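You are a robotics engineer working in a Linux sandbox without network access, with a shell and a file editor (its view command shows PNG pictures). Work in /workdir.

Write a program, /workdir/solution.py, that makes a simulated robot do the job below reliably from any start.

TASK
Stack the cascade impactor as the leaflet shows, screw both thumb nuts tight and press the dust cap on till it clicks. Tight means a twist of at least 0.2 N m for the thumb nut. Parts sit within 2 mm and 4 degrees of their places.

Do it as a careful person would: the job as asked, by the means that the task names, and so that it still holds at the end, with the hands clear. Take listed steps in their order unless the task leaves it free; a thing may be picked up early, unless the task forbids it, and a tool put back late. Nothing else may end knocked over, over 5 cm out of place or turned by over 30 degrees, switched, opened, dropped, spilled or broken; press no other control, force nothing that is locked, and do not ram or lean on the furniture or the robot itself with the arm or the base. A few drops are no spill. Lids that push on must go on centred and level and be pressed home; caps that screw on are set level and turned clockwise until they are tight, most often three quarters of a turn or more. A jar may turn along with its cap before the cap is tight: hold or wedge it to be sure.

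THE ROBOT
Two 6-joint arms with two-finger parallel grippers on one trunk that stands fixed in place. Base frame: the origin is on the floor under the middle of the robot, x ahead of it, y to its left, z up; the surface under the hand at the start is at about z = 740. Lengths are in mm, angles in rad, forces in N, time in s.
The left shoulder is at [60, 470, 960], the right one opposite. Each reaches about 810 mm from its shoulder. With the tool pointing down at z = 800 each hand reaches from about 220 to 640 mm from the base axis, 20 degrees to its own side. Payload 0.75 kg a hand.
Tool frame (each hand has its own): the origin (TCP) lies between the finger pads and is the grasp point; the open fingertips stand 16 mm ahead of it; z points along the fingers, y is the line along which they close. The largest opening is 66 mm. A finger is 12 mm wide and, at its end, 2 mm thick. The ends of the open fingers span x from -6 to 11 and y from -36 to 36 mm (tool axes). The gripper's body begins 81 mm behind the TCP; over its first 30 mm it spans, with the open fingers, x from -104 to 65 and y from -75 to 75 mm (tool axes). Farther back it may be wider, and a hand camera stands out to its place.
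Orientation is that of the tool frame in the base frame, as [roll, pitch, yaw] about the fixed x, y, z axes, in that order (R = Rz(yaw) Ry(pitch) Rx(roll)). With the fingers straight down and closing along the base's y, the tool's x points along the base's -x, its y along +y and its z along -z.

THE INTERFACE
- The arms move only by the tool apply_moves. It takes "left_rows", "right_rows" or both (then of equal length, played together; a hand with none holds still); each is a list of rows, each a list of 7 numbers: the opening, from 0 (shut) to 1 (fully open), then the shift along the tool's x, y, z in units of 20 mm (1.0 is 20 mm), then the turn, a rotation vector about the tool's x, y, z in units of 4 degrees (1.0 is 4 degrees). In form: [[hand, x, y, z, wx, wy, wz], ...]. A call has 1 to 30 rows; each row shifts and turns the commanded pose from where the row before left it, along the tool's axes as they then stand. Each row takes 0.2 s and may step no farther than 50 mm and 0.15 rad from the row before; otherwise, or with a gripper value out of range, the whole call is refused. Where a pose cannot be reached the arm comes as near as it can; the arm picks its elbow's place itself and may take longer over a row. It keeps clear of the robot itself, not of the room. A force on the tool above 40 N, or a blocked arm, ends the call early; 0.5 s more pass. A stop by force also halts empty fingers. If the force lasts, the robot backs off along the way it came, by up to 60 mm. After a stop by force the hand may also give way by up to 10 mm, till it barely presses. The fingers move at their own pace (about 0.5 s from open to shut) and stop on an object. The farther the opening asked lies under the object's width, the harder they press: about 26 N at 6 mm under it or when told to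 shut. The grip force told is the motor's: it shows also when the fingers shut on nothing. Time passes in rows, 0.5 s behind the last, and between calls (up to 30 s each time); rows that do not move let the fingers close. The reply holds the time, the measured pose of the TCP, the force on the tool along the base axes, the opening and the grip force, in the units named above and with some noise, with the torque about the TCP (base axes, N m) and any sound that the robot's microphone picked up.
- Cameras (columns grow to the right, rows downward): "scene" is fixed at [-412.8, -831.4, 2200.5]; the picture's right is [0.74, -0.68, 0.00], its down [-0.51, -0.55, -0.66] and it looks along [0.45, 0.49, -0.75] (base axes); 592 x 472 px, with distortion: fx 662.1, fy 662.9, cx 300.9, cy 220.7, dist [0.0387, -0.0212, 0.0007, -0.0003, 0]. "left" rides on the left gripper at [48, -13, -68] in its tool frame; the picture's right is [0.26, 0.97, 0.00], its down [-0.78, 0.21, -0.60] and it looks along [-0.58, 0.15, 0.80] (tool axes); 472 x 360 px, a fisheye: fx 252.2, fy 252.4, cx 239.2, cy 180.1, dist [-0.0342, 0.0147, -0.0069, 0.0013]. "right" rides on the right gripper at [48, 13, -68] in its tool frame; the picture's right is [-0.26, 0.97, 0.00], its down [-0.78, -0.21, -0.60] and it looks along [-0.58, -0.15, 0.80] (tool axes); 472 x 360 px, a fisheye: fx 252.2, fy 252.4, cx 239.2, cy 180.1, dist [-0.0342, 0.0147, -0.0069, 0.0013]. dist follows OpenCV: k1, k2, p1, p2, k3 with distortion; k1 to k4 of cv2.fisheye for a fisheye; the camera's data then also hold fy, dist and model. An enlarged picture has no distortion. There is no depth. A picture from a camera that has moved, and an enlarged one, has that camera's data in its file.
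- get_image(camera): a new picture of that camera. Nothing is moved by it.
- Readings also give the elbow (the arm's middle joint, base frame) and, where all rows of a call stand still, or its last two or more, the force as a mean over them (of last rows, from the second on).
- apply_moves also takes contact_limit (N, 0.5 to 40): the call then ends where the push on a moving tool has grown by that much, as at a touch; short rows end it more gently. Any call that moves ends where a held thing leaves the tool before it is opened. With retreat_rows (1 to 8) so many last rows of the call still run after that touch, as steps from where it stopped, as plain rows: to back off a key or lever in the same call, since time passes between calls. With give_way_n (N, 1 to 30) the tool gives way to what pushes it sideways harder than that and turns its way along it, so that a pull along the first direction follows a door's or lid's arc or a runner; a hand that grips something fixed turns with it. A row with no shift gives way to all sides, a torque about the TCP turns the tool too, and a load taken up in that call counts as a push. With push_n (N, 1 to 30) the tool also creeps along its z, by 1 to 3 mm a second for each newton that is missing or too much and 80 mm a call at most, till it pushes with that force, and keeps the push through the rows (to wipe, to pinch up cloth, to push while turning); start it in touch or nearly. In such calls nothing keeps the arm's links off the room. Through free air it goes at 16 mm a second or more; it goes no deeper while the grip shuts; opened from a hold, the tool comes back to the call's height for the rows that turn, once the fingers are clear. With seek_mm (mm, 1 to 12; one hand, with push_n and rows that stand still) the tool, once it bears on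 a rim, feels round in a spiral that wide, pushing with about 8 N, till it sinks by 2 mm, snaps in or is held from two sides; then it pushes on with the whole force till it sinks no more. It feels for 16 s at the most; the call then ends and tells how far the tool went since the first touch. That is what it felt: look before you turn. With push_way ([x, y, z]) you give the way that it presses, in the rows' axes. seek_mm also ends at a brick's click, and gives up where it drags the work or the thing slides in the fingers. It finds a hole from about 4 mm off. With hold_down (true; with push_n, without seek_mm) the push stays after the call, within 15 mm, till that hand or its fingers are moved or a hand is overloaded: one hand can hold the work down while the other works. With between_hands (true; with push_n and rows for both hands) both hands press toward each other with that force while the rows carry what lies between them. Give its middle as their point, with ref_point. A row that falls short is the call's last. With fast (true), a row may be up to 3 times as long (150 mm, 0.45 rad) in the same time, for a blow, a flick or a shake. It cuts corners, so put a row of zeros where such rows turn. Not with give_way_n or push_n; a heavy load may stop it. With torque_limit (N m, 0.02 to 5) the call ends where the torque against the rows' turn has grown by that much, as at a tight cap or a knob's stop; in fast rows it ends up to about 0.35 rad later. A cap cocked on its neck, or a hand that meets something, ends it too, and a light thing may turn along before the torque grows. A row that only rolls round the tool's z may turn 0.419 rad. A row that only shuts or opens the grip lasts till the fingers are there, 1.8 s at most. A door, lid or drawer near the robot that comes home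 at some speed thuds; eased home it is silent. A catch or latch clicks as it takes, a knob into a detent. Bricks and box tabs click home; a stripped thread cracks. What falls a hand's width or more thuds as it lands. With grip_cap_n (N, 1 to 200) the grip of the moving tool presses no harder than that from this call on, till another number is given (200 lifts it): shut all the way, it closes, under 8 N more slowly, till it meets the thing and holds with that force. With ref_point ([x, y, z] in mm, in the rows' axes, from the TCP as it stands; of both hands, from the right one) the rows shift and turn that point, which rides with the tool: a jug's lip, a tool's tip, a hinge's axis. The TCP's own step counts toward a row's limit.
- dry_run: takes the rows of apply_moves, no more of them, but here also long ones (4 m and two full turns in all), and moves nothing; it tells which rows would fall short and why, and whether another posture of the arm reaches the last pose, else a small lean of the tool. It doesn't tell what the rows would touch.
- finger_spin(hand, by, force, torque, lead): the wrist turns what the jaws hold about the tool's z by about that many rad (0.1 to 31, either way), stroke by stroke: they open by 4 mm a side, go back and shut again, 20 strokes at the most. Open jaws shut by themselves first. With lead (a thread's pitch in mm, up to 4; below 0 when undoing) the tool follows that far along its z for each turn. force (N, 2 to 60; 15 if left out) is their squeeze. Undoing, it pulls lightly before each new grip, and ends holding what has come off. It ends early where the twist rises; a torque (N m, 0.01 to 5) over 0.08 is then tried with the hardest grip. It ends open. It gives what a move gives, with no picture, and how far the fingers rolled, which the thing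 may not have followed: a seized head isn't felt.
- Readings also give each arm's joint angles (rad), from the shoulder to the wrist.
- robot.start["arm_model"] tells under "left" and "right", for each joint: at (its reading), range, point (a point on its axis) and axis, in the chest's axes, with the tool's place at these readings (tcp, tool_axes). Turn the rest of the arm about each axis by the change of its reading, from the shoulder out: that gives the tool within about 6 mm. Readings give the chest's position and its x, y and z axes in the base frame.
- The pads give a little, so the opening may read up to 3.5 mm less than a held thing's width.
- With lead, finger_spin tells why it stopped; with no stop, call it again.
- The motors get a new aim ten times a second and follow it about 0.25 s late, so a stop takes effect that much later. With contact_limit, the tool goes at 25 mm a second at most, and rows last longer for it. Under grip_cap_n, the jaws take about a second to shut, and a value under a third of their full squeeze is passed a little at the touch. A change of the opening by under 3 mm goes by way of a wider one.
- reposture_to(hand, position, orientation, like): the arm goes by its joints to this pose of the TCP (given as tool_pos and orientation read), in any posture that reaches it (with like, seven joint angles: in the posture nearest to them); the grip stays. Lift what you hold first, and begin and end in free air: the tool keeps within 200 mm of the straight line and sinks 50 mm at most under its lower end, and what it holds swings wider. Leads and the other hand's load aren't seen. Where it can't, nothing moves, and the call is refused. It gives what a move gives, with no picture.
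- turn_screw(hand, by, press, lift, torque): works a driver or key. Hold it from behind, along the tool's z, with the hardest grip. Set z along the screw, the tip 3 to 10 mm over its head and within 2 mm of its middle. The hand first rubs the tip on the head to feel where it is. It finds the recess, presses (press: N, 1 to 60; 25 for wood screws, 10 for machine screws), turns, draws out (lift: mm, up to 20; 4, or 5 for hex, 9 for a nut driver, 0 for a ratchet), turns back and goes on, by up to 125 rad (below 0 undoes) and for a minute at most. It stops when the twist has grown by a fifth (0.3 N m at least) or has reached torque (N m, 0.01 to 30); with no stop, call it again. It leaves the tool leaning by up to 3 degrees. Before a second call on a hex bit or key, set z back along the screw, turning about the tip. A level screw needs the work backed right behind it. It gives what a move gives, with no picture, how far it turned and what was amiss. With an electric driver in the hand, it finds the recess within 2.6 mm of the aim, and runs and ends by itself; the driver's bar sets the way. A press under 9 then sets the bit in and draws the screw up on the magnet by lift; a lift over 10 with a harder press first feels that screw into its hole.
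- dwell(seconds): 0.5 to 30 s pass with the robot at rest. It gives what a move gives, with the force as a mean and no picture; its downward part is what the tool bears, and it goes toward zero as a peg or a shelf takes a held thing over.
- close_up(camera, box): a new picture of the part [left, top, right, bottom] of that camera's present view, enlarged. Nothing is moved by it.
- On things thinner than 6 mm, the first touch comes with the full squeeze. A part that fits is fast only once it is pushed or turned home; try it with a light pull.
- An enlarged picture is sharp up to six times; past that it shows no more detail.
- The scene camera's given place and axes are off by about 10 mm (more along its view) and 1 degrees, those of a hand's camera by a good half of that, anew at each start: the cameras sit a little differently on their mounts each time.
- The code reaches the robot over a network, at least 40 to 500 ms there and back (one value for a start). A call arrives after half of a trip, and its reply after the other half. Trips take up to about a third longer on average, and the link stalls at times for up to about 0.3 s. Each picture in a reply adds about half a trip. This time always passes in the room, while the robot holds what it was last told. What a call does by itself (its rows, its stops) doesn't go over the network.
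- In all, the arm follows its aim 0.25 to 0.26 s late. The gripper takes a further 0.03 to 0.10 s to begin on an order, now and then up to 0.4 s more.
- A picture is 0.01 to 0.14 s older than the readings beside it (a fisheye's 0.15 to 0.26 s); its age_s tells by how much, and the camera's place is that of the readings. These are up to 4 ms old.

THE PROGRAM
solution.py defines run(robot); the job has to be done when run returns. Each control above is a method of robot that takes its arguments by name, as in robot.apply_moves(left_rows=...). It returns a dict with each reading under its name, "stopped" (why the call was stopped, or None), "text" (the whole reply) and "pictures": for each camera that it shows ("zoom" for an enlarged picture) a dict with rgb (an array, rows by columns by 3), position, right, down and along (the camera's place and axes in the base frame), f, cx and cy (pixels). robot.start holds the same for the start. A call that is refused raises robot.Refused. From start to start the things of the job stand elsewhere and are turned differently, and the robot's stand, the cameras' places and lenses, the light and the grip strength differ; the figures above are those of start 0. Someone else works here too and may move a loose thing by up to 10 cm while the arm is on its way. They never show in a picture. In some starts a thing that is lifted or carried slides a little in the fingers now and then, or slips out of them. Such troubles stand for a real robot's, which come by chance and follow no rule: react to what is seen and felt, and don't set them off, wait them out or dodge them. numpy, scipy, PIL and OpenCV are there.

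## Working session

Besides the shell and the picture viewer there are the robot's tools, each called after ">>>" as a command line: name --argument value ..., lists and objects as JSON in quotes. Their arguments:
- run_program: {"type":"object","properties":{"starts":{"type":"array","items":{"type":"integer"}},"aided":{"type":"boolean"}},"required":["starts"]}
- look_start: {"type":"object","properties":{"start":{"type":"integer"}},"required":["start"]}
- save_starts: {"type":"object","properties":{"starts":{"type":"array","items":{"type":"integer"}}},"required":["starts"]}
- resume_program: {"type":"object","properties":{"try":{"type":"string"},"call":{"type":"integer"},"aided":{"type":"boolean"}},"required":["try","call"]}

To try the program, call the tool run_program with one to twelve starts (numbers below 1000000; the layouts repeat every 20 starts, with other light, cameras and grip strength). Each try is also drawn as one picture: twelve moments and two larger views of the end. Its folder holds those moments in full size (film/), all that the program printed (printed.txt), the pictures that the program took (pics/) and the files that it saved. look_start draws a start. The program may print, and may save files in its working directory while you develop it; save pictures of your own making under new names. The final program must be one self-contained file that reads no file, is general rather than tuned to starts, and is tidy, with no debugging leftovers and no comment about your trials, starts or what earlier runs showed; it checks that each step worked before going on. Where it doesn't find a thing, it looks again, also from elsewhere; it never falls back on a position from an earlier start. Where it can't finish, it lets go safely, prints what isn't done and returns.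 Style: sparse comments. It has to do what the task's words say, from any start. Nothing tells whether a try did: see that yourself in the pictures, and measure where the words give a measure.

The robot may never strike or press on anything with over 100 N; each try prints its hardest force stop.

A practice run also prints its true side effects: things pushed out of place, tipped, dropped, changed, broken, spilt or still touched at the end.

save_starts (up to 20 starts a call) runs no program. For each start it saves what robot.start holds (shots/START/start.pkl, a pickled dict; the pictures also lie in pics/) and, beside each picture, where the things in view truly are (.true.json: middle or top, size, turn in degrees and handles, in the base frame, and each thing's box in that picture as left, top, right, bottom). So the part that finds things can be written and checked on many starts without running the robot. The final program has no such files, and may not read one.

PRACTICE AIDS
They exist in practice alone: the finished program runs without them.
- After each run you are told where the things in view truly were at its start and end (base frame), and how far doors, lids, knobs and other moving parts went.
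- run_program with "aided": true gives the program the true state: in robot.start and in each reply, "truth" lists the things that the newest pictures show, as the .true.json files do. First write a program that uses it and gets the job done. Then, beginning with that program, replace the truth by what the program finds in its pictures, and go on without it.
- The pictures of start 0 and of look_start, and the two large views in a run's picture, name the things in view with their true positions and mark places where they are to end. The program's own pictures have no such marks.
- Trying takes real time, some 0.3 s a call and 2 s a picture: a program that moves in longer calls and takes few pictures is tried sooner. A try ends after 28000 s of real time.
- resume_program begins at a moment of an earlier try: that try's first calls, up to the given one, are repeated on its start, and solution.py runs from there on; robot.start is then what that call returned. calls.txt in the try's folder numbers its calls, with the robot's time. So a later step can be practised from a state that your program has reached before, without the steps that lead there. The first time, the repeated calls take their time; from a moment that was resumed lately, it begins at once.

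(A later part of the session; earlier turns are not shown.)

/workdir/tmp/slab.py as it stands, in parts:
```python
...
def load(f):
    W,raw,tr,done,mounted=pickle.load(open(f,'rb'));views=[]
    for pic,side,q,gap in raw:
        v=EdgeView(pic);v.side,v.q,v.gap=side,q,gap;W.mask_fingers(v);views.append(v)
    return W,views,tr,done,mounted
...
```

>>> run_program --starts '[100,104,105,106,110,115,117,119,122,127,133,139]'

```text
start 100: the program ran to its end; ended at 1852 s after 841 calls; force stops 0; side effects: none; picture: runs/035_start100/film.png
truly, at the start (base frame, mm): impactor base middle [441.0, 63.0, 834.0], turned -88.0 degrees; filter holder middle [566.0, -339.0, 748.0], turned -139.0 degrees; collection plate middle [363.0, -236.0, 748.0], turned 32.0 degrees; jet stage middle [497.0, 300.0, 749.0], turned -19.0 degrees; collection plate middle [438.0, 184.0, 748.0], turned -95.0 degrees; jet stage middle [296.0, -61.0, 749.0], turned -5.0 degrees; collection plate middle [270.0, 242.0, 748.0], turned -176.0 degrees; jet stage middle [340.0, 203.0, 749.0], turned -87.0 degrees; collection plate middle [302.0, 73.0, 748.0], turned 170.0 degrees; jet stage middle [376.0, -347.0, 749.0], turned 7.0 degrees; inlet cone middle [402.0, 333.0, 767.0], turned -3.0 degrees; yoke bar middle [410.0, -120.0, 744.0], turned -37.0 degrees; thumb nut middle [489.0, -417.0, 747.0], turned 107.0 degrees; thumb nut middle [264.0, -233.0, 747.0], turned 154.0 degrees; dust cap middle [454.0, -216.0, 748.0], turned 80.0 degrees; leaflet middle [575.0, -32.0, 888.0], turned -89.0 degrees
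truly, at the end (base frame, mm): impactor base middle [437.0, 62.0, 834.0], turned -88.0 degrees; filter holder middle [437.0, 62.0, 783.0], turned -136.0 degrees; collection plate middle [438.0, 62.0, 794.0], turned 99.0 degrees; jet stage middle [438.0, 62.0, 806.0], turned -54.0 degrees; collection plate middle [437.0, 62.0, 819.0], turned -102.0 degrees; jet stage middle [437.0, 62.0, 831.0], turned 72.0 degrees; collection plate middle [437.0, 62.0, 843.0], turned 75.0 degrees; jet stage middle [437.0, 62.0, 856.0], turned -137.0 degrees; collection plate middle [437.0, 63.0, 868.0], turned 98.0 degrees; jet stage middle [437.0, 63.0, 881.0], turned 44.0 degrees; inlet cone middle [437.0, 63.0, 913.0], turned -29.0 degrees; yoke bar middle [437.0, 63.0, 913.0], turned -89.0 degrees; thumb nut middle [436.0, 110.0, 925.0], turned 139.0 degrees; thumb nut middle [438.0, 14.0, 925.0], turned 57.0 degrees; dust cap middle [437.0, 63.0, 938.0], turned 138.0 degrees; head stand middle [235.0, 720.0, 788.0], turned 0.0 degrees
The impactor is stacked, both nuts are tight and the cap is on.

start 104: the program ran to its end; ended at 2248 s after 1104 calls; force stops 0; side effects: none; picture: runs/035_start104/film.png
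truly, at the start (base frame, mm): impactor base middle [507.0, -69.0, 834.0], turned -89.0 degrees; filter holder middle [563.0, -395.0, 748.0], turned 64.0 degrees; collection plate middle [400.0, -458.0, 748.0], turned 67.0 degrees; jet stage middle [448.0, 159.0, 749.0], turned 168.0 degrees; collection plate middle [550.0, 165.0, 748.0], turned 79.0 degrees; jet stage middle [397.0, -143.0, 749.0], turned 53.0 degrees; collection plate middle [622.0, 214.0, 748.0], turned 3.0 degrees; jet stage middle [448.0, 278.0, 749.0], turned 117.0 degrees; collection plate middle [523.0, 90.0, 748.0], turned 89.0 degrees; jet stage middle [573.0, -190.0, 749.0], turned -92.0 degrees; inlet cone middle [441.0, 76.0, 767.0], turned 80.0 degrees; yoke bar middle [362.0, 15.0, 744.0], turned 69.0 degrees; thumb nut middle [525.0, -275.0, 747.0], turned 61.0 degrees; thumb nut middle [513.0, -196.0, 747.0], turned 28.0 degrees; dust cap middle [426.0, -325.0, 748.0], turned 31.0 degrees; leaflet middle [683.0, -80.0, 888.0], turned -90.0 degrees
truly, at the end (base frame, mm): impactor base middle [497.0, -65.0, 834.0], turned -83.0 degrees; filter holder middle [497.0, -65.0, 783.0], turned 111.0 degrees; collection plate middle [498.0, -66.0, 794.0], turned 143.0 degrees; jet stage middle [498.0, -66.0, 806.0], turned 128.0 degrees; collection plate middle [497.0, -65.0, 844.0], turned 50.0 degrees; jet stage middle [497.0, -66.0, 831.0], turned 89.0 degrees; collection plate middle [497.0, -65.0, 869.0], turned -33.0 degrees; jet stage middle [497.0, -65.0, 856.0], turned 49.0 degrees; collection plate middle [498.0, -65.0, 819.0], turned 39.0 degrees; jet stage middle [497.0, -65.0, 881.0], turned -98.0 degrees; inlet cone middle [497.0, -65.0, 913.0], turned 63.0 degrees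; yoke bar middle [497.0, -64.0, 913.0], turned 97.0 degrees; thumb nut middle [491.0, -17.0, 925.0], turned 68.0 degrees; thumb nut middle [503.0, -112.0, 925.0], turned -1.0 degrees; dust cap middle [497.0, -65.0, 938.0], turned 113.0 degrees; impinger head middle [306.0, 670.0, 803.0], turned -90.0 degrees
Setback: the collection plate is not where it was
The impactor is stacked, both nuts are tight and the cap is on.

start 105: the program ran to its end; ended at 2129 s after 974 calls; force stops 0; side effects: none; picture: runs/035_start105/film.png
truly, at the start (base frame, mm): impactor base middle [497.0, -2.0, 834.0], turned -99.0 degrees; filter holder middle [517.0, -155.0, 748.0], turned -103.0 degrees; collection plate middle [332.0, -165.0, 748.0], turned 16.0 degrees; jet stage middle [540.0, 382.0, 749.0], turned 95.0 degrees; collection plate middle [511.0, 275.0, 748.0], turned 114.0 degrees; jet stage middle [403.0, -270.0, 749.0], turned -24.0 degrees; collection plate middle [385.0, -85.0, 748.0], turned -16.0 degrees; jet stage middle [432.0, 378.0, 749.0], turned -173.0 degrees; collection plate middle [342.0, 234.0, 748.0], turned 49.0 degrees; jet stage middle [317.0, -303.0, 749.0], turned 48.0 degrees; inlet cone middle [529.0, 166.0, 767.0], turned 77.0 degrees; yoke bar middle [359.0, 72.0, 744.0], turned 27.0 degrees; thumb nut middle [406.0, -355.0, 747.0], turned 160.0 degrees; thumb nut middle [422.0, -165.0, 747.0], turned -12.0 degrees; dust cap middle [476.0, -322.0, 748.0], turned 96.0 degrees; leaflet middle [640.0, 0.0, 888.0], turned -90.0 degrees
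truly, at the end (base frame, mm): impactor base middle [508.0, -1.0, 834.0], turned -107.0 degrees; filter holder middle [508.0, 0.0, 783.0], turned -114.0 degrees; collection plate middle [509.0, -1.0, 844.0], turned 71.0 degrees; jet stage middle [509.0, -1.0, 806.0], turned 41.0 degrees; collection plate middle [509.0, -2.0, 819.0], turned 65.0 degrees; jet stage middle [509.0, -2.0, 831.0], turned 35.0 degrees; collection plate middle [508.0, -1.0, 794.0], turned 8.0 degrees; jet stage middle [509.0, -1.0, 856.0], turned 145.0 degrees; collection plate middle [508.0, -1.0, 869.0], turned -27.0 degrees; jet stage middle [508.0, -1.0, 881.0], turned 109.0 degrees; inlet cone middle [509.0, -1.0, 913.0], turned 48.0 degrees; yoke bar middle [508.0, -1.0, 913.0], turned 73.0 degrees; thumb nut middle [521.0, 45.0, 925.0], turned 154.0 degrees; thumb nut middle [494.0, -47.0, 925.0], turned -77.0 degrees; dust cap middle [508.0, -1.0, 939.0], turned 158.0 degrees
Setback: the inlet cone is not where it was
Setback: left arm cannot reach [523.  48. 958.]
The impactor is stacked, both nuts are tight and the cap is on.

start 106: the program ran to its end; ended at 2379 s after 1175 calls; force stops 0; side effects: none; picture: runs/035_start106/film.png
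truly, at the start (base frame, mm): impactor base middle [506.0, 61.0, 834.0], turned 169.0 degrees; filter holder middle [459.0, -369.0, 748.0], turned 17.0 degrees; collection plate middle [495.0, -170.0, 748.0], turned 101.0 degrees; jet stage middle [680.0, 280.0, 749.0], turned 151.0 degrees; collection plate middle [568.0, 311.0, 748.0], turned 113.0 degrees; jet stage middle [363.0, -210.0, 749.0], turned 31.0 degrees; collection plate middle [381.0, 124.0, 748.0], turned -76.0 degrees; jet stage middle [502.0, 224.0, 749.0], turned -63.0 degrees; collection plate middle [378.0, 230.0, 748.0], turned 175.0 degrees; jet stage middle [360.0, -380.0, 749.0], turned 11.0 degrees; inlet cone middle [424.0, 310.0, 767.0], turned -102.0 degrees; yoke bar middle [391.0, 15.0, 744.0], turned -88.0 degrees; thumb nut middle [489.0, -280.0, 747.0], turned -106.0 degrees; thumb nut middle [587.0, -351.0, 747.0], turned -54.0 degrees; dust cap middle [578.0, -119.0, 748.0], turned 103.0 degrees; leaflet middle [683.0, -13.0, 888.0], turned -91.0 degrees
truly, at the end (base frame, mm): impactor base middle [503.0, 65.0, 834.0], turned 170.0 degrees; filter holder middle [503.0, 65.0, 783.0], turned -16.0 degrees; collection plate middle [503.0, 65.0, 844.0], turned 112.0 degrees; jet stage middle [503.0, 65.0, 806.0], turned 107.0 degrees; collection plate middle [503.0, 65.0, 794.0], turned 103.0 degrees; jet stage middle [503.0, 65.0, 831.0], turned -20.0 degrees; collection plate middle [503.0, 65.0, 819.0], turned -46.0 degrees; jet stage middle [503.0, 65.0, 856.0], turned -49.0 degrees; collection plate middle [503.0, 65.0, 869.0], turned -178.0 degrees; jet stage middle [503.0, 66.0, 881.0], turned -32.0 degrees; inlet cone middle [503.0, 66.0, 913.0], turned -118.0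 degrees; yoke bar middle [504.0, 65.0, 913.0], turned -10.0 degrees; thumb nut middle [551.0, 57.0, 925.0], turned -66.0 degrees; thumb nut middle [456.0, 73.0, 925.0], turned 9.0 degrees; dust cap middle [503.0, 66.0, 938.0], turned 143.0 degrees; impinger head middle [306.0, 720.0, 803.0], turned -90.0 degrees
Setback: the base is not where it was
The impactor is stacked, both nuts are tight and the cap is on.

start 110: the program ran to its end; ended at 2385 s after 986 calls; force stops 0; side effects: none; picture: runs/035_start110/film.png
truly, at the start (base frame, mm): impactor base middle [460.0, -80.0, 834.0], turned -90.0 degrees; filter holder middle [320.0, -382.0, 748.0], turned 110.0 degrees; collection plate middle [504.0, -200.0, 748.0], turned 161.0 degrees; jet stage middle [614.0, 262.0, 749.0], turned -31.0 degrees; collection plate middle [441.0, 154.0, 748.0], turned -95.0 degrees; jet stage middle [332.0, -223.0, 749.0], turned -9.0 degrees; collection plate middle [504.0, 64.0, 748.0], turned -144.0 degrees; jet stage middle [312.0, 193.0, 749.0], turned 169.0 degrees; collection plate middle [451.0, 255.0, 748.0], turned -118.0 degrees; jet stage middle [493.0, -349.0, 749.0], turned -115.0 degrees; inlet cone middle [569.0, 144.0, 767.0], turned 89.0 degrees; yoke bar middle [326.0, -2.0, 744.0], turned 133.0 degrees; thumb nut middle [359.0, -302.0, 747.0], turned 76.0 degrees; thumb nut middle [343.0, -125.0, 747.0], turned 70.0 degrees; dust cap middle [429.0, -409.0, 748.0], turned 132.0 degrees; leaflet middle [624.0, -134.0, 888.0], turned -92.0 degrees
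truly, at the end (base frame, mm): impactor base middle [457.0, -79.0, 834.0], turned -88.0 degrees; filter holder middle [457.0, -79.0, 783.0], turned -165.0 degrees; collection plate middle [456.0, -79.0, 869.0], turned 154.0 degrees; jet stage middle [457.0, -79.0, 806.0], turned -51.0 degrees; collection plate middle [457.0, -79.0, 794.0], turned -145.0 degrees; jet stage middle [457.0, -78.0, 831.0], turned 58.0 degrees; collection plate middle [457.0, -79.0, 819.0], turned -145.0 degrees; jet stage middle [457.0, -79.0, 856.0], turned 93.0 degrees; collection plate middle [457.0, -79.0, 844.0], turned -175.0 degrees; jet stage middle [456.0, -78.0, 881.0], turned -78.0 degrees; inlet cone middle [456.0, -79.0, 913.0], turned 71.0 degrees; yoke bar middle [457.0, -79.0, 913.0], turned 92.0 degrees; thumb nut middle [459.0, -127.0, 925.0], turned 94.0 degrees; thumb nut middle [455.0, -31.0, 925.0], turned 18.0 degrees; dust cap middle [456.0, -79.0, 938.0], turned -115.0 degrees
Setback: right arm: stopped in row 9 (right hand): the held thing left the tool; the commanded pose is now the measured one
The impactor is stacked, both nuts are tight and the cap is on.

start 115: the program ran to its end; ended at 1937 s after 949 calls; force stops 0; side effects: none; picture: runs/035_start115/film.png
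truly, at the start (base frame, mm): impactor base middle [454.0, -31.0, 834.0], turned -74.0 degrees; filter holder middle [418.0, -176.0, 748.0], turned 36.0 degrees; collection plate middle [618.0, -303.0, 748.0], turned -169.0 degrees; jet stage middle [517.0, 243.0, 749.0], turned 86.0 degrees; collection plate middle [493.0, 379.0, 748.0], turned -14.0 degrees; jet stage middle [311.0, -66.0, 749.0], turned 65.0 degrees; collection plate middle [396.0, 388.0, 748.0], turned 87.0 degrees; jet stage middle [413.0, 259.0, 749.0], turned 30.0 degrees; collection plate middle [328.0, 195.0, 748.0], turned -127.0 degrees; jet stage middle [480.0, -282.0, 749.0], turned 52.0 degrees; inlet cone middle [582.0, 349.0, 767.0], turned -93.0 degrees; yoke bar middle [337.0, 51.0, 744.0], turned 92.0 degrees; thumb nut middle [625.0, -212.0, 747.0], turned -30.0 degrees; thumb nut middle [406.0, -263.0, 747.0], turned -140.0 degrees; dust cap middle [431.0, 102.0, 748.0], turned -99.0 degrees; leaflet middle [634.0, 51.0, 888.0], turned -90.0 degrees
truly, at the end (base frame, mm): impactor base middle [454.0, -29.0, 834.0], turned -74.0 degrees; filter holder middle [455.0, -29.0, 783.0], turned 69.0 degrees; collection plate middle [455.0, -30.0, 794.0], turned -125.0 degrees; jet stage middle [455.0, -30.0, 806.0], turned 41.0 degrees; collection plate middle [455.0, -29.0, 819.0], turned -77.0 degrees; jet stage middle [455.0, -29.0, 831.0], turned 107.0 degrees; collection plate middle [454.0, -29.0, 844.0], turned 46.0 degrees; jet stage middle [454.0, -29.0, 856.0], turned -23.0 degrees; collection plate middle [454.0, -29.0, 869.0], turned 173.0 degrees; jet stage middle [453.0, -30.0, 881.0], turned 91.0 degrees; inlet cone middle [453.0, -29.0, 913.0], turned -122.0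 degrees; yoke bar middle [454.0, -29.0, 913.0], turned 106.0 degrees; thumb nut middle [468.0, -75.0, 925.0], turned -32.0 degrees; thumb nut middle [441.0, 17.0, 925.0], turned -84.0 degrees; dust cap middle [453.0, -29.0, 938.0], turned -139.0 degrees; impinger head middle [314.0, 770.0, 803.0], turned 90.0 degrees
The impactor is stacked, both nuts are tight and the cap is on.

start 117: the program ran to its end; ended at 1941 s after 958 calls; force stops 0; side effects: none; picture: runs/035_start117/film.png
truly, at the start (base frame, mm): impactor base middle [479.0, -62.0, 834.0], turned -92.0 degrees; filter holder middle [372.0, -202.0, 748.0], turned 49.0 degrees; collection plate middle [507.0, -219.0, 748.0], turned 78.0 degrees; jet stage middle [620.0, 255.0, 749.0], turned -151.0 degrees; collection plate middle [339.0, 225.0, 748.0], turned 77.0 degrees; jet stage middle [340.0, -312.0, 749.0], turned 16.0 degrees; collection plate middle [433.0, 116.0, 748.0], turned -168.0 degrees; jet stage middle [471.0, 249.0, 749.0], turned -72.0 degrees; collection plate middle [313.0, 139.0, 748.0], turned -37.0 degrees; jet stage middle [419.0, -330.0, 749.0], turned -76.0 degrees; inlet cone middle [540.0, 80.0, 767.0], turned -90.0 degrees; yoke bar middle [317.0, -84.0, 744.0], turned -90.0 degrees; thumb nut middle [395.0, 24.0, 747.0], turned -69.0 degrees; thumb nut middle [494.0, -445.0, 747.0], turned -89.0 degrees; dust cap middle [424.0, -488.0, 748.0], turned -14.0 degrees; leaflet middle [640.0, -70.0, 888.0], turned -90.0 degrees
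truly, at the end (base frame, mm): impactor base middle [474.0, -59.0, 834.0], turned -91.0 degrees; filter holder middle [474.0, -59.0, 783.0], turned 87.0 degrees; collection plate middle [474.0, -59.0, 794.0], turned 87.0 degrees; jet stage middle [474.0, -58.0, 806.0], turned -174.0 degrees; collection plate middle [474.0, -59.0, 869.0], turned 9.0 degrees; jet stage middle [474.0, -58.0, 831.0], turned 80.0 degrees; collection plate middle [474.0, -58.0, 819.0], turned 160.0 degrees; jet stage middle [474.0, -59.0, 856.0], turned -133.0 degrees; collection plate middle [474.0, -59.0, 844.0], turned -114.0 degrees; jet stage middle [474.0, -59.0, 881.0], turned -49.0 degrees; inlet cone middle [474.0, -59.0, 913.0], turned -99.0 degrees; yoke bar middle [474.0, -59.0, 913.0], turned -91.0 degrees; thumb nut middle [473.0, -107.0, 925.0], turned -99.0 degrees; thumb nut middle [474.0, -11.0, 925.0], turned -35.0 degrees; dust cap middle [475.0, -59.0, 939.0], turned 99.0 degrees
The impactor is stacked, both nuts are tight and the cap is on.

start 119: the program ran to its end; ended at 2439 s after 1054 calls; force stops 0; side effects: none; picture: runs/035_start119/film.png
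truly, at the start (base frame, mm): impactor base middle [434.0, -11.0, 834.0], turned -86.0 degrees; filter holder middle [503.0, -318.0, 748.0], turned -158.0 degrees; collection plate middle [351.0, -288.0, 748.0], turned -140.0 degrees; jet stage middle [631.0, 298.0, 749.0], turned 56.0 degrees; collection plate middle [385.0, 299.0, 748.0], turned 31.0 degrees; jet stage middle [495.0, -161.0, 749.0], turned 157.0 degrees; collection plate middle [536.0, 311.0, 748.0], turned 71.0 degrees; jet stage middle [480.0, 117.0, 749.0], turned 169.0 degrees; collection plate middle [404.0, 207.0, 748.0], turned -52.0 degrees; jet stage middle [375.0, -145.0, 749.0], turned 96.0 degrees; inlet cone middle [499.0, 224.0, 767.0], turned -144.0 degrees; yoke bar middle [319.0, 18.0, 744.0], turned -95.0 degrees; thumb nut middle [303.0, -120.0, 747.0], turned 81.0 degrees; thumb nut middle [291.0, -198.0, 747.0], turned 24.0 degrees; dust cap middle [513.0, 28.0, 748.0], turned 3.0 degrees; leaflet middle [633.0, 20.0, 888.0], turned -90.0 degrees
truly, at the end (base frame, mm): impactor base middle [478.0, -22.0, 834.0], turned -91.0 degrees; filter holder middle [478.0, -23.0, 783.0], turned -112.0 degrees; collection plate middle [476.0, -23.0, 844.0], turned -70.0 degrees; jet stage middle [477.0, -23.0, 806.0], turned -48.0 degrees; collection plate middle [477.0, -23.0, 819.0], turned -28.0 degrees; jet stage middle [477.0, -23.0, 831.0], turned 157.0 degrees; collection plate middle [477.0, -23.0, 869.0], turned 60.0 degrees; jet stage middle [476.0, -23.0, 856.0], turned 172.0 degrees; collection plate middle [478.0, -23.0, 794.0], turned -96.0 degrees; jet stage middle [477.0, -23.0, 881.0], turned 122.0 degrees; inlet cone middle [477.0, -23.0, 913.0], turned -173.0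 degrees; yoke bar middle [478.0, -23.0, 913.0], turned -92.0 degrees; thumb nut middle [479.0, 26.0, 925.0], turned 44.0 degrees; thumb nut middle [477.0, -70.0, 925.0], turned -92.0 degrees; dust cap middle [477.0, -23.0, 938.0], turned -10.0 degrees
Setback: the base is not where it was pushed
Setback: the base is not where it was pushed
The impactor is stacked, both nuts are tight and the cap is on.

start 122: the program ran to its end; ended at 1904 s after 904 calls; force stops 0; side effects: none; picture: runs/035_start122/film.png
truly, at the start (base frame, mm): impactor base middle [378.0, 24.0, 834.0], turned -153.0 degrees; filter holder middle [210.0, -167.0, 748.0], turned -61.0 degrees; collection plate middle [233.0, -289.0, 748.0], turned -90.0 degrees; jet stage middle [359.0, 392.0, 749.0], turned -70.0 degrees; collection plate middle [366.0, 300.0, 748.0], turned -166.0 degrees; jet stage middle [377.0, -346.0, 749.0], turned -100.0 degrees; collection plate middle [343.0, 196.0, 748.0], turned -93.0 degrees; jet stage middle [276.0, 325.0, 749.0], turned 89.0 degrees; collection plate middle [235.0, 184.0, 748.0], turned 152.0 degrees; jet stage middle [333.0, -159.0, 749.0], turned 44.0 degrees; inlet cone middle [491.0, 274.0, 767.0], turned 176.0 degrees; yoke bar middle [234.0, 67.0, 744.0], turned 62.0 degrees; thumb nut middle [378.0, -238.0, 747.0], turned -138.0 degrees; thumb nut middle [444.0, -242.0, 747.0], turned -144.0 degrees; dust cap middle [277.0, -87.0, 748.0], turned -70.0 degrees; leaflet middle [533.0, 20.0, 888.0], turned -90.0 degrees
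truly, at the end (base frame, mm): impactor base middle [377.0, 28.0, 834.0], turned -153.0 degrees; filter holder middle [377.0, 28.0, 783.0], turned 162.0 degrees; collection plate middle [377.0, 28.0, 869.0], turned -144.0 degrees; jet stage middle [377.0, 28.0, 806.0], turned -60.0 degrees; collection plate middle [377.0, 28.0, 819.0], turned -137.0 degrees; jet stage middle [377.0, 28.0, 831.0], turned 51.0 degrees; collection plate middle [377.0, 28.0, 844.0], turned -65.0 degrees; jet stage middle [377.0, 28.0, 856.0], turned 128.0 degrees; collection plate middle [377.0, 28.0, 794.0], turned -135.0 degrees; jet stage middle [377.0, 28.0, 881.0], turned 55.0 degrees; inlet cone middle [377.0, 28.0, 913.0], turned 179.0 degrees; yoke bar middle [377.0, 28.0, 913.0], turned 26.0 degrees; thumb nut middle [334.0, 6.0, 925.0], turned -108.0 degrees; thumb nut middle [420.0, 50.0, 925.0], turned -112.0 degrees; dust cap middle [377.0, 28.0, 938.0], turned -45.0 degrees; impinger head middle [272.0, 770.0, 803.0], turned -90.0 degrees
The impactor is stacked, both nuts are tight and the cap is on.

start 127: the program ran to its end; ended at 2328 s after 940 calls; force stops 0; side effects: none; picture: runs/035_start127/film.png
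truly, at the start (base frame, mm): impactor base middle [422.0, 72.0, 834.0], turned -9.0 degrees; filter holder middle [405.0, -168.0, 748.0], turned -96.0 degrees; collection plate middle [449.0, -53.0, 748.0], turned -163.0 degrees; jet stage middle [426.0, 292.0, 749.0], turned 49.0 degrees; collection plate middle [455.0, 396.0, 748.0], turned -30.0 degrees; jet stage middle [412.0, -285.0, 749.0], turned 165.0 degrees; collection plate middle [353.0, 419.0, 748.0], turned -87.0 degrees; jet stage middle [420.0, 209.0, 749.0], turned -173.0 degrees; collection plate middle [345.0, 213.0, 748.0], turned 170.0 degrees; jet stage middle [509.0, -257.0, 749.0], turned 41.0 degrees; inlet cone middle [282.0, 296.0, 767.0], turned -127.0 degrees; yoke bar middle [252.0, 95.0, 744.0], turned -93.0 degrees; thumb nut middle [341.0, -184.0, 747.0], turned -125.0 degrees; thumb nut middle [274.0, -227.0, 747.0], turned -143.0 degrees; dust cap middle [372.0, -76.0, 748.0], turned 70.0 degrees; leaflet middle [574.0, 94.0, 888.0], turned -90.0 degrees
truly, at the end (base frame, mm): impactor base middle [422.0, 75.0, 834.0], turned -8.0 degrees; filter holder middle [422.0, 74.0, 783.0], turned -138.0 degrees; collection plate middle [422.0, 75.0, 819.0], turned -160.0 degrees; jet stage middle [422.0, 75.0, 806.0], turned 42.0 degrees; collection plate middle [422.0, 75.0, 794.0], turned -40.0 degrees; jet stage middle [422.0, 76.0, 831.0], turned 125.0 degrees; collection plate middle [422.0, 75.0, 844.0], turned -77.0 degrees; jet stage middle [422.0, 75.0, 856.0], turned -176.0 degrees; collection plate middle [422.0, 75.0, 869.0], turned -170.0 degrees; jet stage middle [421.0, 74.0, 881.0], turned 62.0 degrees; inlet cone middle [422.0, 74.0, 913.0], turned -98.0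 degrees; yoke bar middle [422.0, 74.0, 913.0], turned 171.0 degrees; thumb nut middle [375.0, 82.0, 925.0], turned -85.0 degrees; thumb nut middle [470.0, 68.0, 925.0], turned 141.0 degrees; dust cap middle [422.0, 74.0, 938.0], turned 90.0 degrees; leaflet middle [574.0, 94.0, 888.0], turned -90.0 degrees
The impactor is stacked, both nuts are tight and the cap is on.

start 133: the program ran to its end; ended at 2140 s after 848 calls; force stops 0; side effects: none; picture: runs/035_start133/film.png
truly, at the start (base frame, mm): impactor base middle [410.0, 20.0, 834.0], turned -90.0 degrees; filter holder middle [447.0, -222.0, 748.0], turned 15.0 degrees; collection plate middle [335.0, -272.0, 748.0], turned 35.0 degrees; jet stage middle [529.0, 314.0, 749.0], turned -139.0 degrees; collection plate middle [418.0, 238.0, 748.0], turned -135.0 degrees; jet stage middle [285.0, -120.0, 749.0], turned 82.0 degrees; collection plate middle [391.0, 157.0, 748.0], turned 6.0 degrees; jet stage middle [282.0, 240.0, 749.0], turned 23.0 degrees; collection plate middle [369.0, 333.0, 748.0], turned -74.0 degrees; jet stage middle [440.0, -104.0, 749.0], turned 164.0 degrees; inlet cone middle [462.0, 154.0, 767.0], turned -99.0 degrees; yoke bar middle [292.0, 11.0, 744.0], turned -59.0 degrees; thumb nut middle [488.0, -11.0, 747.0], turned -38.0 degrees; thumb nut middle [380.0, -134.0, 747.0], turned 88.0 degrees; dust cap middle [313.0, -345.0, 748.0], turned -77.0 degrees; leaflet middle [583.0, 20.0, 888.0], turned -90.0 degrees
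truly, at the end (base frame, mm): impactor base middle [428.0, 33.0, 834.0], turned -89.0 degrees; filter holder middle [428.0, 32.0, 783.0], turned 40.0 degrees; collection plate middle [428.0, 33.0, 844.0], turned 103.0 degrees; jet stage middle [428.0, 32.0, 806.0], turned -164.0 degrees; collection plate middle [428.0, 32.0, 819.0], turned -169.0 degrees; jet stage middle [428.0, 32.0, 831.0], turned 173.0 degrees; collection plate middle [428.0, 32.0, 794.0], turned -14.0 degrees; jet stage middle [428.0, 32.0, 856.0], turned -63.0 degrees; collection plate middle [428.0, 32.0, 869.0], turned -125.0 degrees; jet stage middle [428.0, 32.0, 881.0], turned 164.0 degrees; inlet cone middle [428.0, 32.0, 913.0], turned -94.0 degrees; yoke bar middle [428.0, 32.0, 913.0], turned -89.0 degrees; thumb nut middle [429.0, -15.0, 925.0], turned -110.0 degrees; thumb nut middle [427.0, 81.0, 925.0], turned 76.0 degrees; dust cap middle [428.0, 32.0, 938.0], turned 22.0 degrees; impinger head middle [322.0, 770.0, 803.0], turned -90.0 degrees
The impactor is stacked, both nuts are tight and the cap is on.

start 139: the program ran to its end; ended at 1895 s after 905 calls; force stops 0; side effects: none; picture: runs/035_start139/film.png
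truly, at the start (base frame, mm): impactor base middle [434.0, -11.0, 834.0], turned -86.0 degrees; filter holder middle [503.0, -318.0, 748.0], turned -158.0 degrees; collection plate middle [351.0, -288.0, 748.0], turned -140.0 degrees; jet stage middle [631.0, 298.0, 749.0], turned 56.0 degrees; collection plate middle [385.0, 299.0, 748.0], turned 31.0 degrees; jet stage middle [495.0, -161.0, 749.0], turned 157.0 degrees; collection plate middle [536.0, 311.0, 748.0], turned 71.0 degrees; jet stage middle [480.0, 117.0, 749.0], turned 169.0 degrees; collection plate middle [404.0, 207.0, 748.0], turned -52.0 degrees; jet stage middle [375.0, -145.0, 749.0], turned 96.0 degrees; inlet cone middle [499.0, 223.0, 767.0], turned -144.0 degrees; yoke bar middle [319.0, 18.0, 744.0], turned -95.0 degrees; thumb nut middle [303.0, -120.0, 747.0], turned 81.0 degrees; thumb nut middle [291.0, -198.0, 747.0], turned 24.0 degrees; dust cap middle [513.0, 28.0, 748.0], turned 3.0 degrees; leaflet middle [633.0, 20.0, 888.0], turned -90.0 degrees
truly, at the end (base frame, mm): impactor base middle [446.0, -26.0, 834.0], turned -84.0 degrees; filter holder middle [446.0, -26.0, 783.0], turned -106.0 degrees; collection plate middle [446.0, -25.0, 844.0], turned -70.0 degrees; jet stage middle [446.0, -25.0, 806.0], turned -40.0 degrees; collection plate middle [446.0, -25.0, 819.0], turned -27.0 degrees; jet stage middle [446.0, -25.0, 831.0], turned 164.0 degrees; collection plate middle [446.0, -26.0, 869.0], turned 69.0 degrees; jet stage middle [445.0, -25.0, 856.0], turned -179.0 degrees; collection plate middle [446.0, -25.0, 794.0], turned -83.0 degrees; jet stage middle [445.0, -26.0, 881.0], turned 135.0 degrees; inlet cone middle [445.0, -26.0, 913.0], turned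 -168.0 degrees; yoke bar middle [446.0, -27.0, 913.0], turned -84.0 degrees; thumb nut middle [441.0, 22.0, 925.0], turned 22.0 degrees; thumb nut middle [451.0, -74.0, 925.0], turned -85.0 degrees; dust cap middle [445.0, -26.0, 938.0], turned 25.0 degrees
The impactor is stacked, both nuts are tight and the cap is on.
```

View /workdir/runs/035_start119/film.png

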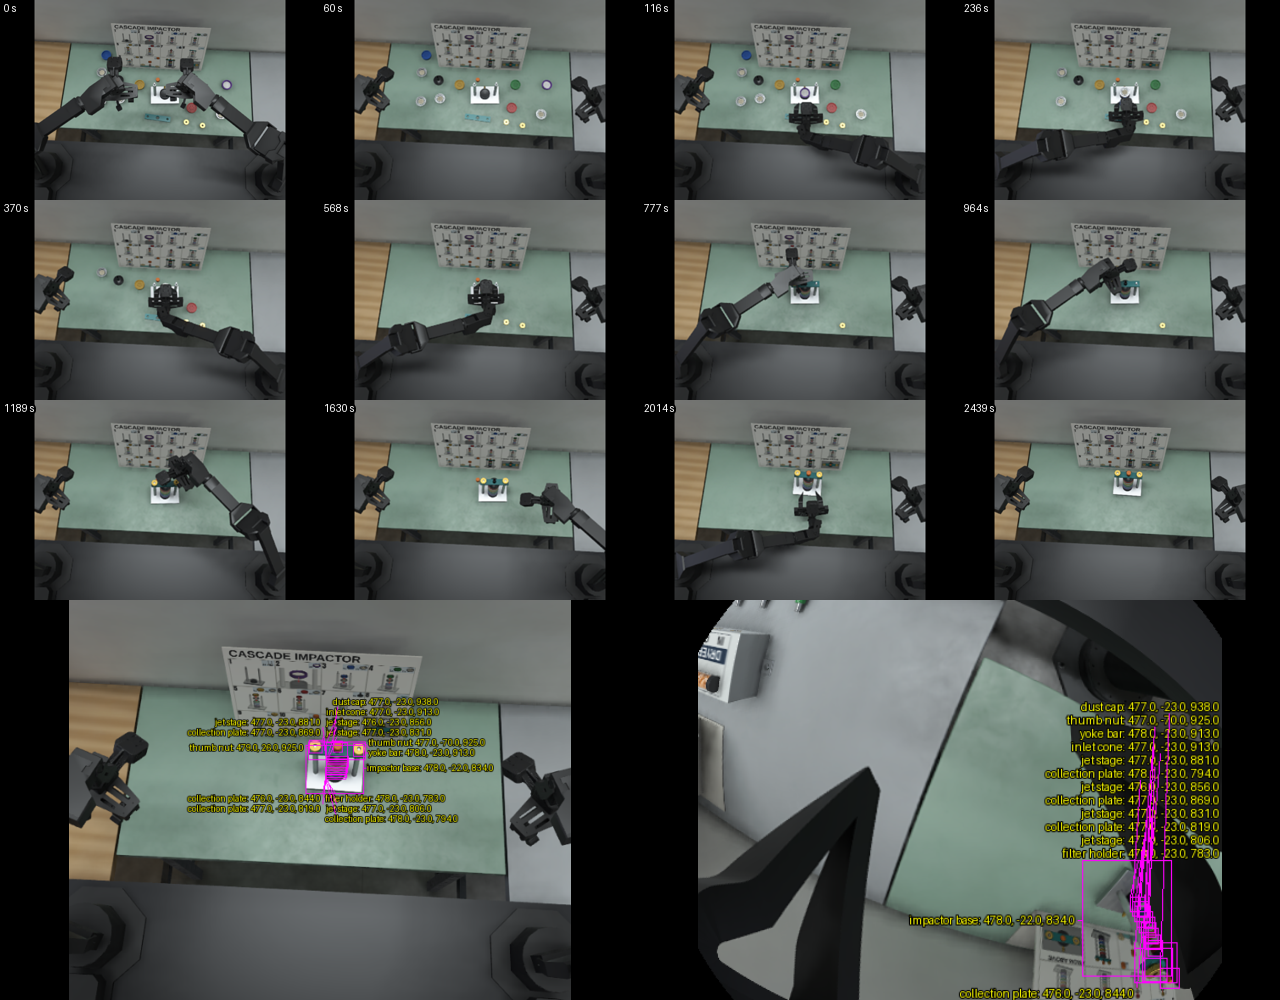

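```bash
cd /workdir; for d in runs/0[23]*; do if [ -f $d/out.txt ] && grep -q shove $d/out.txt; then echo $d; grep -E -A1 "shove" $d/out.txt | grep -v "^--" | cut -c1-120; ls $d | grep state_1[0-9] | tr '\n' ' '; echo; fi; done; python - <<'EOF'
import glob,json,numpy as np
fs=sorted(glob.glob('/workdir/runs/035_start119/pics/*.json'),key=lambda f:int(f.split('/')[-1].split('_')[0]))
for f in fs[-75:]:
    j=json.load(open(f))
    if j['position'][2]<930:print(f.split('/')[-1][:-5],np.round(j['position']),np.round(j['along'],2))
EOF
```

```text
runs/024_start13
525 shove [27.9 40.2  0.6] [ 2.3 -9.7  4.1]
527 shove [37.  72.9  0.4] [  2.4 -11.8   6.5]
530 look right [] 1 [-0.6 -0.5 -0.7 -1.2  3.1 -1.6]
751 shove [ 18.1 -33.1  -1.4] [-2.2 11.3  4.4]
753 shove [ 27.3 -62.3  -1.4] [-2.  11.7  1.4]
756 look left [] 1 [-0.7  0.2  0.2  0.5  0.3 -0.8]
state_10_260.pkl state_11_288.pkl state_12_518.pkl 
runs/024_start19
828 shove [ 17.5 -10.3  -1.4] [-3.7 12.1  4.6]
829 shove [ 30.7 -27.6  -1.3] [ 0.5 11.2  1.9]
832 look left [] 2 [-1.2  0.7 -0.   1.  -0.3  0. ]
837 shove [ 18.3 -11.4  -1.4] [-4.7 11.8  3.9]
838 shove [ 31.3 -29.   -0.3] [-2.4 11.2  0.8]
841 look left [] 1 [-0.7  0.3 -0.2 -1.   1.1 -2.9]
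920 shove [12.4  4.2 -0.5] [-1.8 -9.4  4.5]
921 shove [21.5 18.8 -0.4] [  0.8 -10.9   3.3]
924 look right [] 1 [-1.4 -0.8  0.1 -2.2 -0.2 -1.2]
930 shove [15.7  6.  -1.2] [ -1.6 -11.9   3.3]
931 shove [26.  22.5 -1. ] [  0.  -12.4   4.9]
934 look right [] 1 [-1.1 -0.7  0.1  0.1 -0.2 -1.4]
state_10_309.pkl state_11_337.pkl state_12_598.pkl state_13_821.pkl state_14_913.pkl 
runs/025_start13
595 shove [23.1 43.8  0.4] [  0.4 -11.8   4.2]
597 shove [31.2 78.9  0.3] [  0.4 -11.6   3.5]
600 look right [] 2 [-2.8 -1.3 -1.6  1.7  2.  -0.1]
935 shove [  9.9 -30.3  -1.9] [-0.3 10.7  3.2]
937 shove [  9.9 -65.9  -1.6] [ 4.5  6.9 -1.3]
940 look left [] 1 [-2.3  1.8  0.  -0.3  0.7  1.2]
state_10_328.pkl state_11_360.pkl state_12_571.pkl state_13_817.pkl state_14_928.pkl 
runs/027_start59
888 shove [ 18.5 -13.3  -0.4] [-1.2 10.8  4. ]
889 shove [ 28.6 -34.3  -0.6] [-0.5  9.7  4. ]
892 look left [] 2 [-1.9  0.2 -0.4 -1.1  1.5 -4.3]
939 shove [14.8  4.  -1.4] [ -3.8 -10.9   5.3]
940 shove [22.8 21.1 -1. ] [ 2.  -9.8  3.5]
943 look right [] 1 [-1.1 -1.   0.  -0.9  0.1 -2.1]
state_10_327.pkl state_11_357.pkl state_12_680.pkl state_13_882.pkl state_14_932.pkl 
runs/029_start73
531 shove [24.9 45.3 -0.4] [ -3.3 -12.4   4.6]
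533 shove [35.4 81.2 -0.4] [ -4.5 -13.8   4.5]
536 look right ['base'] 0 [ 0.   0.  -0.1  1.  -0.5 -0. ]
state_10_290.pkl state_11_320.pkl state_12_524.pkl state_13_922.pkl state_14_983.pkl 
runs/030_start53
505 shove [21.7 44.6 -0. ] [-0.7 -9.9  0.5]
507 shove [29.2 81.5 -0.1] [ 1.9 -6.6 -2.7]
510 look right [] 2 [-0.1 -1.2 -0.8  1.5  1.  -2.1]
1083 shove [ 10.2 -32.7  -1.4] [ 1.9 10.5  4.1]
1085 shove [  9.7 -68.4  -1.5] [0.7 9.6 2.8]
1088 look left [] 1 [-1.5  0.8 -0.1 -0.2  1.1  0.5]
state_10_323.pkl state_11_358.pkl state_12_498.pkl state_13_707.pkl state_14_899.pkl state_15_1017.pkl state_16_1075.pkl 
runs/030_start73
583 shove [24.  42.9  0.4] [ 2.3 -9.5  2.1]
585 shove [32.2 75.1  0.1] [  1.3 -11.5   2.8]
588 look right [] 2 [-2.6 -1.6 -1.2  2.1  2.6 -5.1]
941 shove [ 21.7 -35.8  -0.2] [-0.5 10.7  4.4]
942 shove [ 30.8 -66.3  -0.4] [-1.2 11.4  4.4]
945 look left ['base'] 0 [ 0.1  0.  -0.1 -0.8 -0.   0.5]
state_10_383.pkl state_11_411.pkl state_12_576.pkl state_13_736.pkl state_14_846.pkl state_15_897.pkl state_16_934.pkl 
700_left [507. 166. 923.] [-0.36 -0.87 -0.33]
787_left [428. 187. 811.] [ 0.23 -0.97  0.04]
793_left [449. 151. 806.] [ 0.26 -0.97  0.04]
829_left [438. 148. 820.] [ 0.2  -0.98 -0.09]
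840_left [469.  72. 815.] [ 0.22 -0.97 -0.1 ]
877_right [390.  13. 836.] [ 0.94 -0.01 -0.35]
879_right [434.  22. 793.] [ 0.94 -0.   -0.35]
883_right [434.  22. 823.] [ 0.94  0.   -0.34]
913_right [ 450. -322.  817.] [ 0.2   0.97 -0.14]
922_right [ 465. -258.  812.] [ 0.26  0.95 -0.15]
925_right [ 446. -260.  805.] [ 0.28  0.96 -0.03]
932_right [ 468. -218.  802.] [ 0.32  0.95 -0.03]
946_left [349. -34. 825.] [0.89 0.33 0.33]
977_left [349. -37. 825.] [0.88 0.33 0.33]
1009_left [348. -37. 824.] [0.88 0.34 0.33]
1039_left [350. -38. 836.] [0.88 0.34 0.32]
1070_left [348. -25. 823.] [0.9  0.27 0.33]
1100_left [346. -25. 824.] [0.91 0.27 0.33]
```

```bash
cd /workdir && cmp solution.py tmp/sol_034.py && wc -l solution.py && ls src && wc -l src/* && ls
```

```text
2250 solution.py
__pycache__
a_geom.py
b_cam.py
c_kin.py
d_shapes.py
e_fit.py
f_colour.py
g_world.py
h_arm.py
i_plan.py
j_hand.py
k_job.py
l_fit.py
      0 src/__pycache__
     33 src/a_geom.py
     33 src/b_cam.py
     65 src/c_kin.py
    196 src/d_shapes.py
    151 src/e_fit.py
    114 src/f_colour.py
    385 src/g_world.py
    156 src/h_arm.py
    102 src/i_plan.py
    286 src/j_hand.py
    339 src/k_job.py
    399 src/l_fit.py
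   2259 totalwc: src/__pycache__: Is a directory
```

```bash
cd /workdir && grep -n "def " solution.py | head -200
```

```text
21:def rot(v):
25:def rotvec(R):
29:def unit(v):
34:def frame(R=None, p=(0, 0, 0)):
42:def inv(T):
46:def apply(T, P):
55:    def __init__(self, pic):
63:    def stretch(self, angle):
67:    def project(self, P):
72:    def ray(self, uv):
79:    def pixel(self, P):
91:def rot_y(a):
96:def rot_z(a):
101:def leaning(heading, lean):
106:def forward(side, q):
115:def elbow_of(side, q):
119:def inverse(side, T, near=None, margin=0.0):
140:def joint_axes(side, q):
155:def circle(x, y, z, r, weight=1.0):
161:def segment(a, b, weight=1.0, spacing=2.5):
168:def beyond(*excess):
174:def distance(solids, P):
181:    def __init__(self, profile, circles, at=(0, 0), beneath=()):
190:    def edges(self, eye):
201:    def hides(self, P, D, reach):
210:    def distance(self, P):
219:    def __init__(self, length, width, height, holes=()):
229:    def edges(self, eye):
232:    def hides(self, P, D, reach):
239:    def distance(self, P):
247:    def edges(self, eye):
256:    def __init__(self, solids, pose):
260:    def edges(self, eye):
264:    def hides(self, P, D, reach):
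267:    def distance(self, P):
281:    def __init__(self, gap):
284:    def corner(self, section, x, y, side):
288:    def sections(self, side):
291:    def edges(self, eye):
296:    def hides(self, P, D, reach):
301:    def hides(self, P, D, reach):
309:def unhidden(solids, P, eye):
315:def ring(h, marks=()):
353:def sample(image, uv):
360:def nudge(T, d):
364:def difference(A, B):
368:def spread(shift, turn):
375:    def __init__(self, pic):
389:    def shows(self, uv):
393:    def model_edges(self, solids, T):
406:    def trace(self, E, T):
413:    def overlays(self, solids, T, reach, scales=(1.0,)):
428:    def search(self, solids, T, reach, scales=(1.0,)):
436:    def nearest_edges(self, uv, n, width):
450:    def fit(self, solids, T, slack, prior=None, widths=(2.5, 1.5, 1, 1)):
475:def search_jointly(views, solids, turns, point, span):
490:def fit_jointly(views, solids, T):
516:    def __init__(self, view, height=12.0):
536:    def spots(self, zones):
557:    def bars(self):
569:def bare_patches(plans, template, yaws):
582:def leaflet_template(x, y):
588:def slab_template(x, y):
596:def stage(colour):
624:def weight_torques(side, q):
635:def camera_mount(side):
641:def grounded(fit, view):
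648:    def __init__(self, name, slot):
655:    def lay(self, tip, floor=0.0):
669:    def yaws(self, step):
673:    def turns(self):
684:    def __init__(self):
696:    def named(self, name):
699:    def on_table(self):
702:    def build_in(self, part, place):
711:    def room(self, thing, P):
716:    def loosen(self):
720:    def put(self, thing, T, doubt):
726:    def unsettle(self, thing, doubt):
729:    def pose(self, thing):
733:    def ends(self, side, e):
737:    def bend(self, side, q, e):
740:    def tool(self, side, q, e=None):
746:    def camera(self, view):
749:    def joints(self, side, T, near=None, margin=0.02):
761:    def enter(self, view):
777:    def sensitivity(self, view, thing):
785:    def block(self, view, thing, solids):
798:    def measure(self, view, thing, start=None, solids=None):
813:    def absorb(self, view, thing, fit, floor=spread(0.15, 0.01)):
835:    def confirm(self, view, thing):
844:    def candidates(self, view, plan, thing, slabs=()):
864:    def anchor(self, view):
876:    def locate(self, views, things):
896:    def traces(self, thing):
910:    def examine(self, views, thing, point):
931:    def survey(self, views):
940:    def review(self, views):
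958:    def update(self, view, first=()):
965:    def find_mount(self, views):
984:    def mask_fingers(self, view):
1011:def joint_distance(a, b):
1019:    def __init__(self, side, robot, world):
1032:    def read(self, reply):
1044:    def pose(self):
1047:    def aim_for(self, q, way=0):
1054:    def play(self, aims=(), rest=2):
1071:    def reposture(self, aim):
1078:    def resync(self):
1084:    def lead(self, route, rest=0):
1090:    def follow(self, waypoints, step=25.0):
1099:    def joints(self, T, near=None):
1105:    def glide(self, T, step=5.0):
1117:    def sweep(self, poses):
1123:    def strain(self, T, before):
1129:    def settle(self, T, within=0.5, tries=5):
1142:    def press(self, q, point, force):
1148:    def look(self):
1160:def prism(outline, y_from, y_to, spacing=11.0):
1170:def hand_body(side):
1178:def finger_points(gap):
1183:def outline_points(solids):
1190:    def __init__(self, arm):
1194:    def cloud(self, gap, load=None, grip=None):
1198:    def reach(self, T, margin=0.03):
1202:    def clearance(self, postures, cloud, ignore=(), table=True):
1225:    def route(self, goal, margin=14.0, detours=()):
1242:        def spare(i, j):
1266:def wide(kind, aside=0.0):
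1270:def grip_pose(kind, place, heading, lean, roll=0.0, aside=0.0):
1277:def push_pose(base, heading, lean):
1284:def hook_pose(yoke, heading, lean):
1290:def backed(T, back, up):
1295:def hover(T, scale=1.0):
1299:def tilt(T):
1303:def yaw_of(T):
1307:def heading_of(T):
1311:def cheapest(options):
1321:    def look(self, *first):
1333:    def between_fingers(self, thing, expected):
1344:    def travel(self, T):
1350:    def park(self):
1355:    def rate(self, poses, cloud, ignore=(), least=3.0, margin=0.03):
1368:    def grasps(self, thing, T, lean, rolls=(0,), asides=(0,)):
1382:    def pick(self, thing, grasp):
1385:        def goal():
1402:    def squeeze(self, thing):
1408:    def loosen(self, thing, room=9.0):
1412:    def turn(self, nut, poses, warily):
1421:    def wring(self, nut, poses):
1434:    def close_on(self, thing, T):
1443:    def carrying(self, T, grasp):
1453:    def release(self):
1458:    def set_down(self, put, spot):
1461:        def goal():
1479:    def shove(self, push, far):
1499:    def drag(self, yoke, hook, shift):
1517:    def back_out(self):
1552:def swing(take, put):
1559:def transfers(thing, takes, puts):
1564:def faces(grasp, sense, thing, T):
1568:def next_tip(tip):
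1573:def approach(G, step, hand):
1580:def rate_delivery(G, step, hand, least=1.5, margin=0.03):
1588:    def __init__(self, robot):
1593:    def make_room(self, hand=None):
1600:    def tour(self):
1618:    def prepare(self):
1626:    def go_round(self, point, leans, count):
1645:    def find(self, thing, points):
1656:    def seat(self, step):
1659:    def deliveries(self, hand, step, lean, grain):
1670:    def ways_in(self, step, ring_leans=(47, 52, 57)):
1678:    def ways_off(self, thing, T):
1686:    def direct(self, thing, T, ways):
1690:    def across(self, thing, ways, spot):
1694:    def free_spots(self, thing):
1706:    def relay(self, thing, ways, limit, twice=True):
1723:    def next_move(self, step, things):
1733:    def pushes(self, far, skews=(0.0,)):
1750:    def make_way(self, step, things):
1766:    def draw_out(self, yoke):
1786:    def push_back(self):
1797:    def take(self, transfer):
1802:    def ways_round(self, thing, T, after):
1812:    def righting(self, thing):
1831:    def put_aside(self, hand):
1843:    def empty(self, hand):
1848:    def fetch(self, step):
1888:    def __init__(self, robot):
1894:    def watch_base(self, hand):
1901:    def find_base(self, hand):
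1906:    def sight(self, step, views, solids):
1919:    def come_near(self, step, put):
1923:        def near():
1926:        def look_from(T):
1947:    def lower(self, put, seat, start, end):
1956:    def stack(self, step, put):
1976:    def slip_over(self, step, put, pegs):
1988:    def insert(self, step, put):
```

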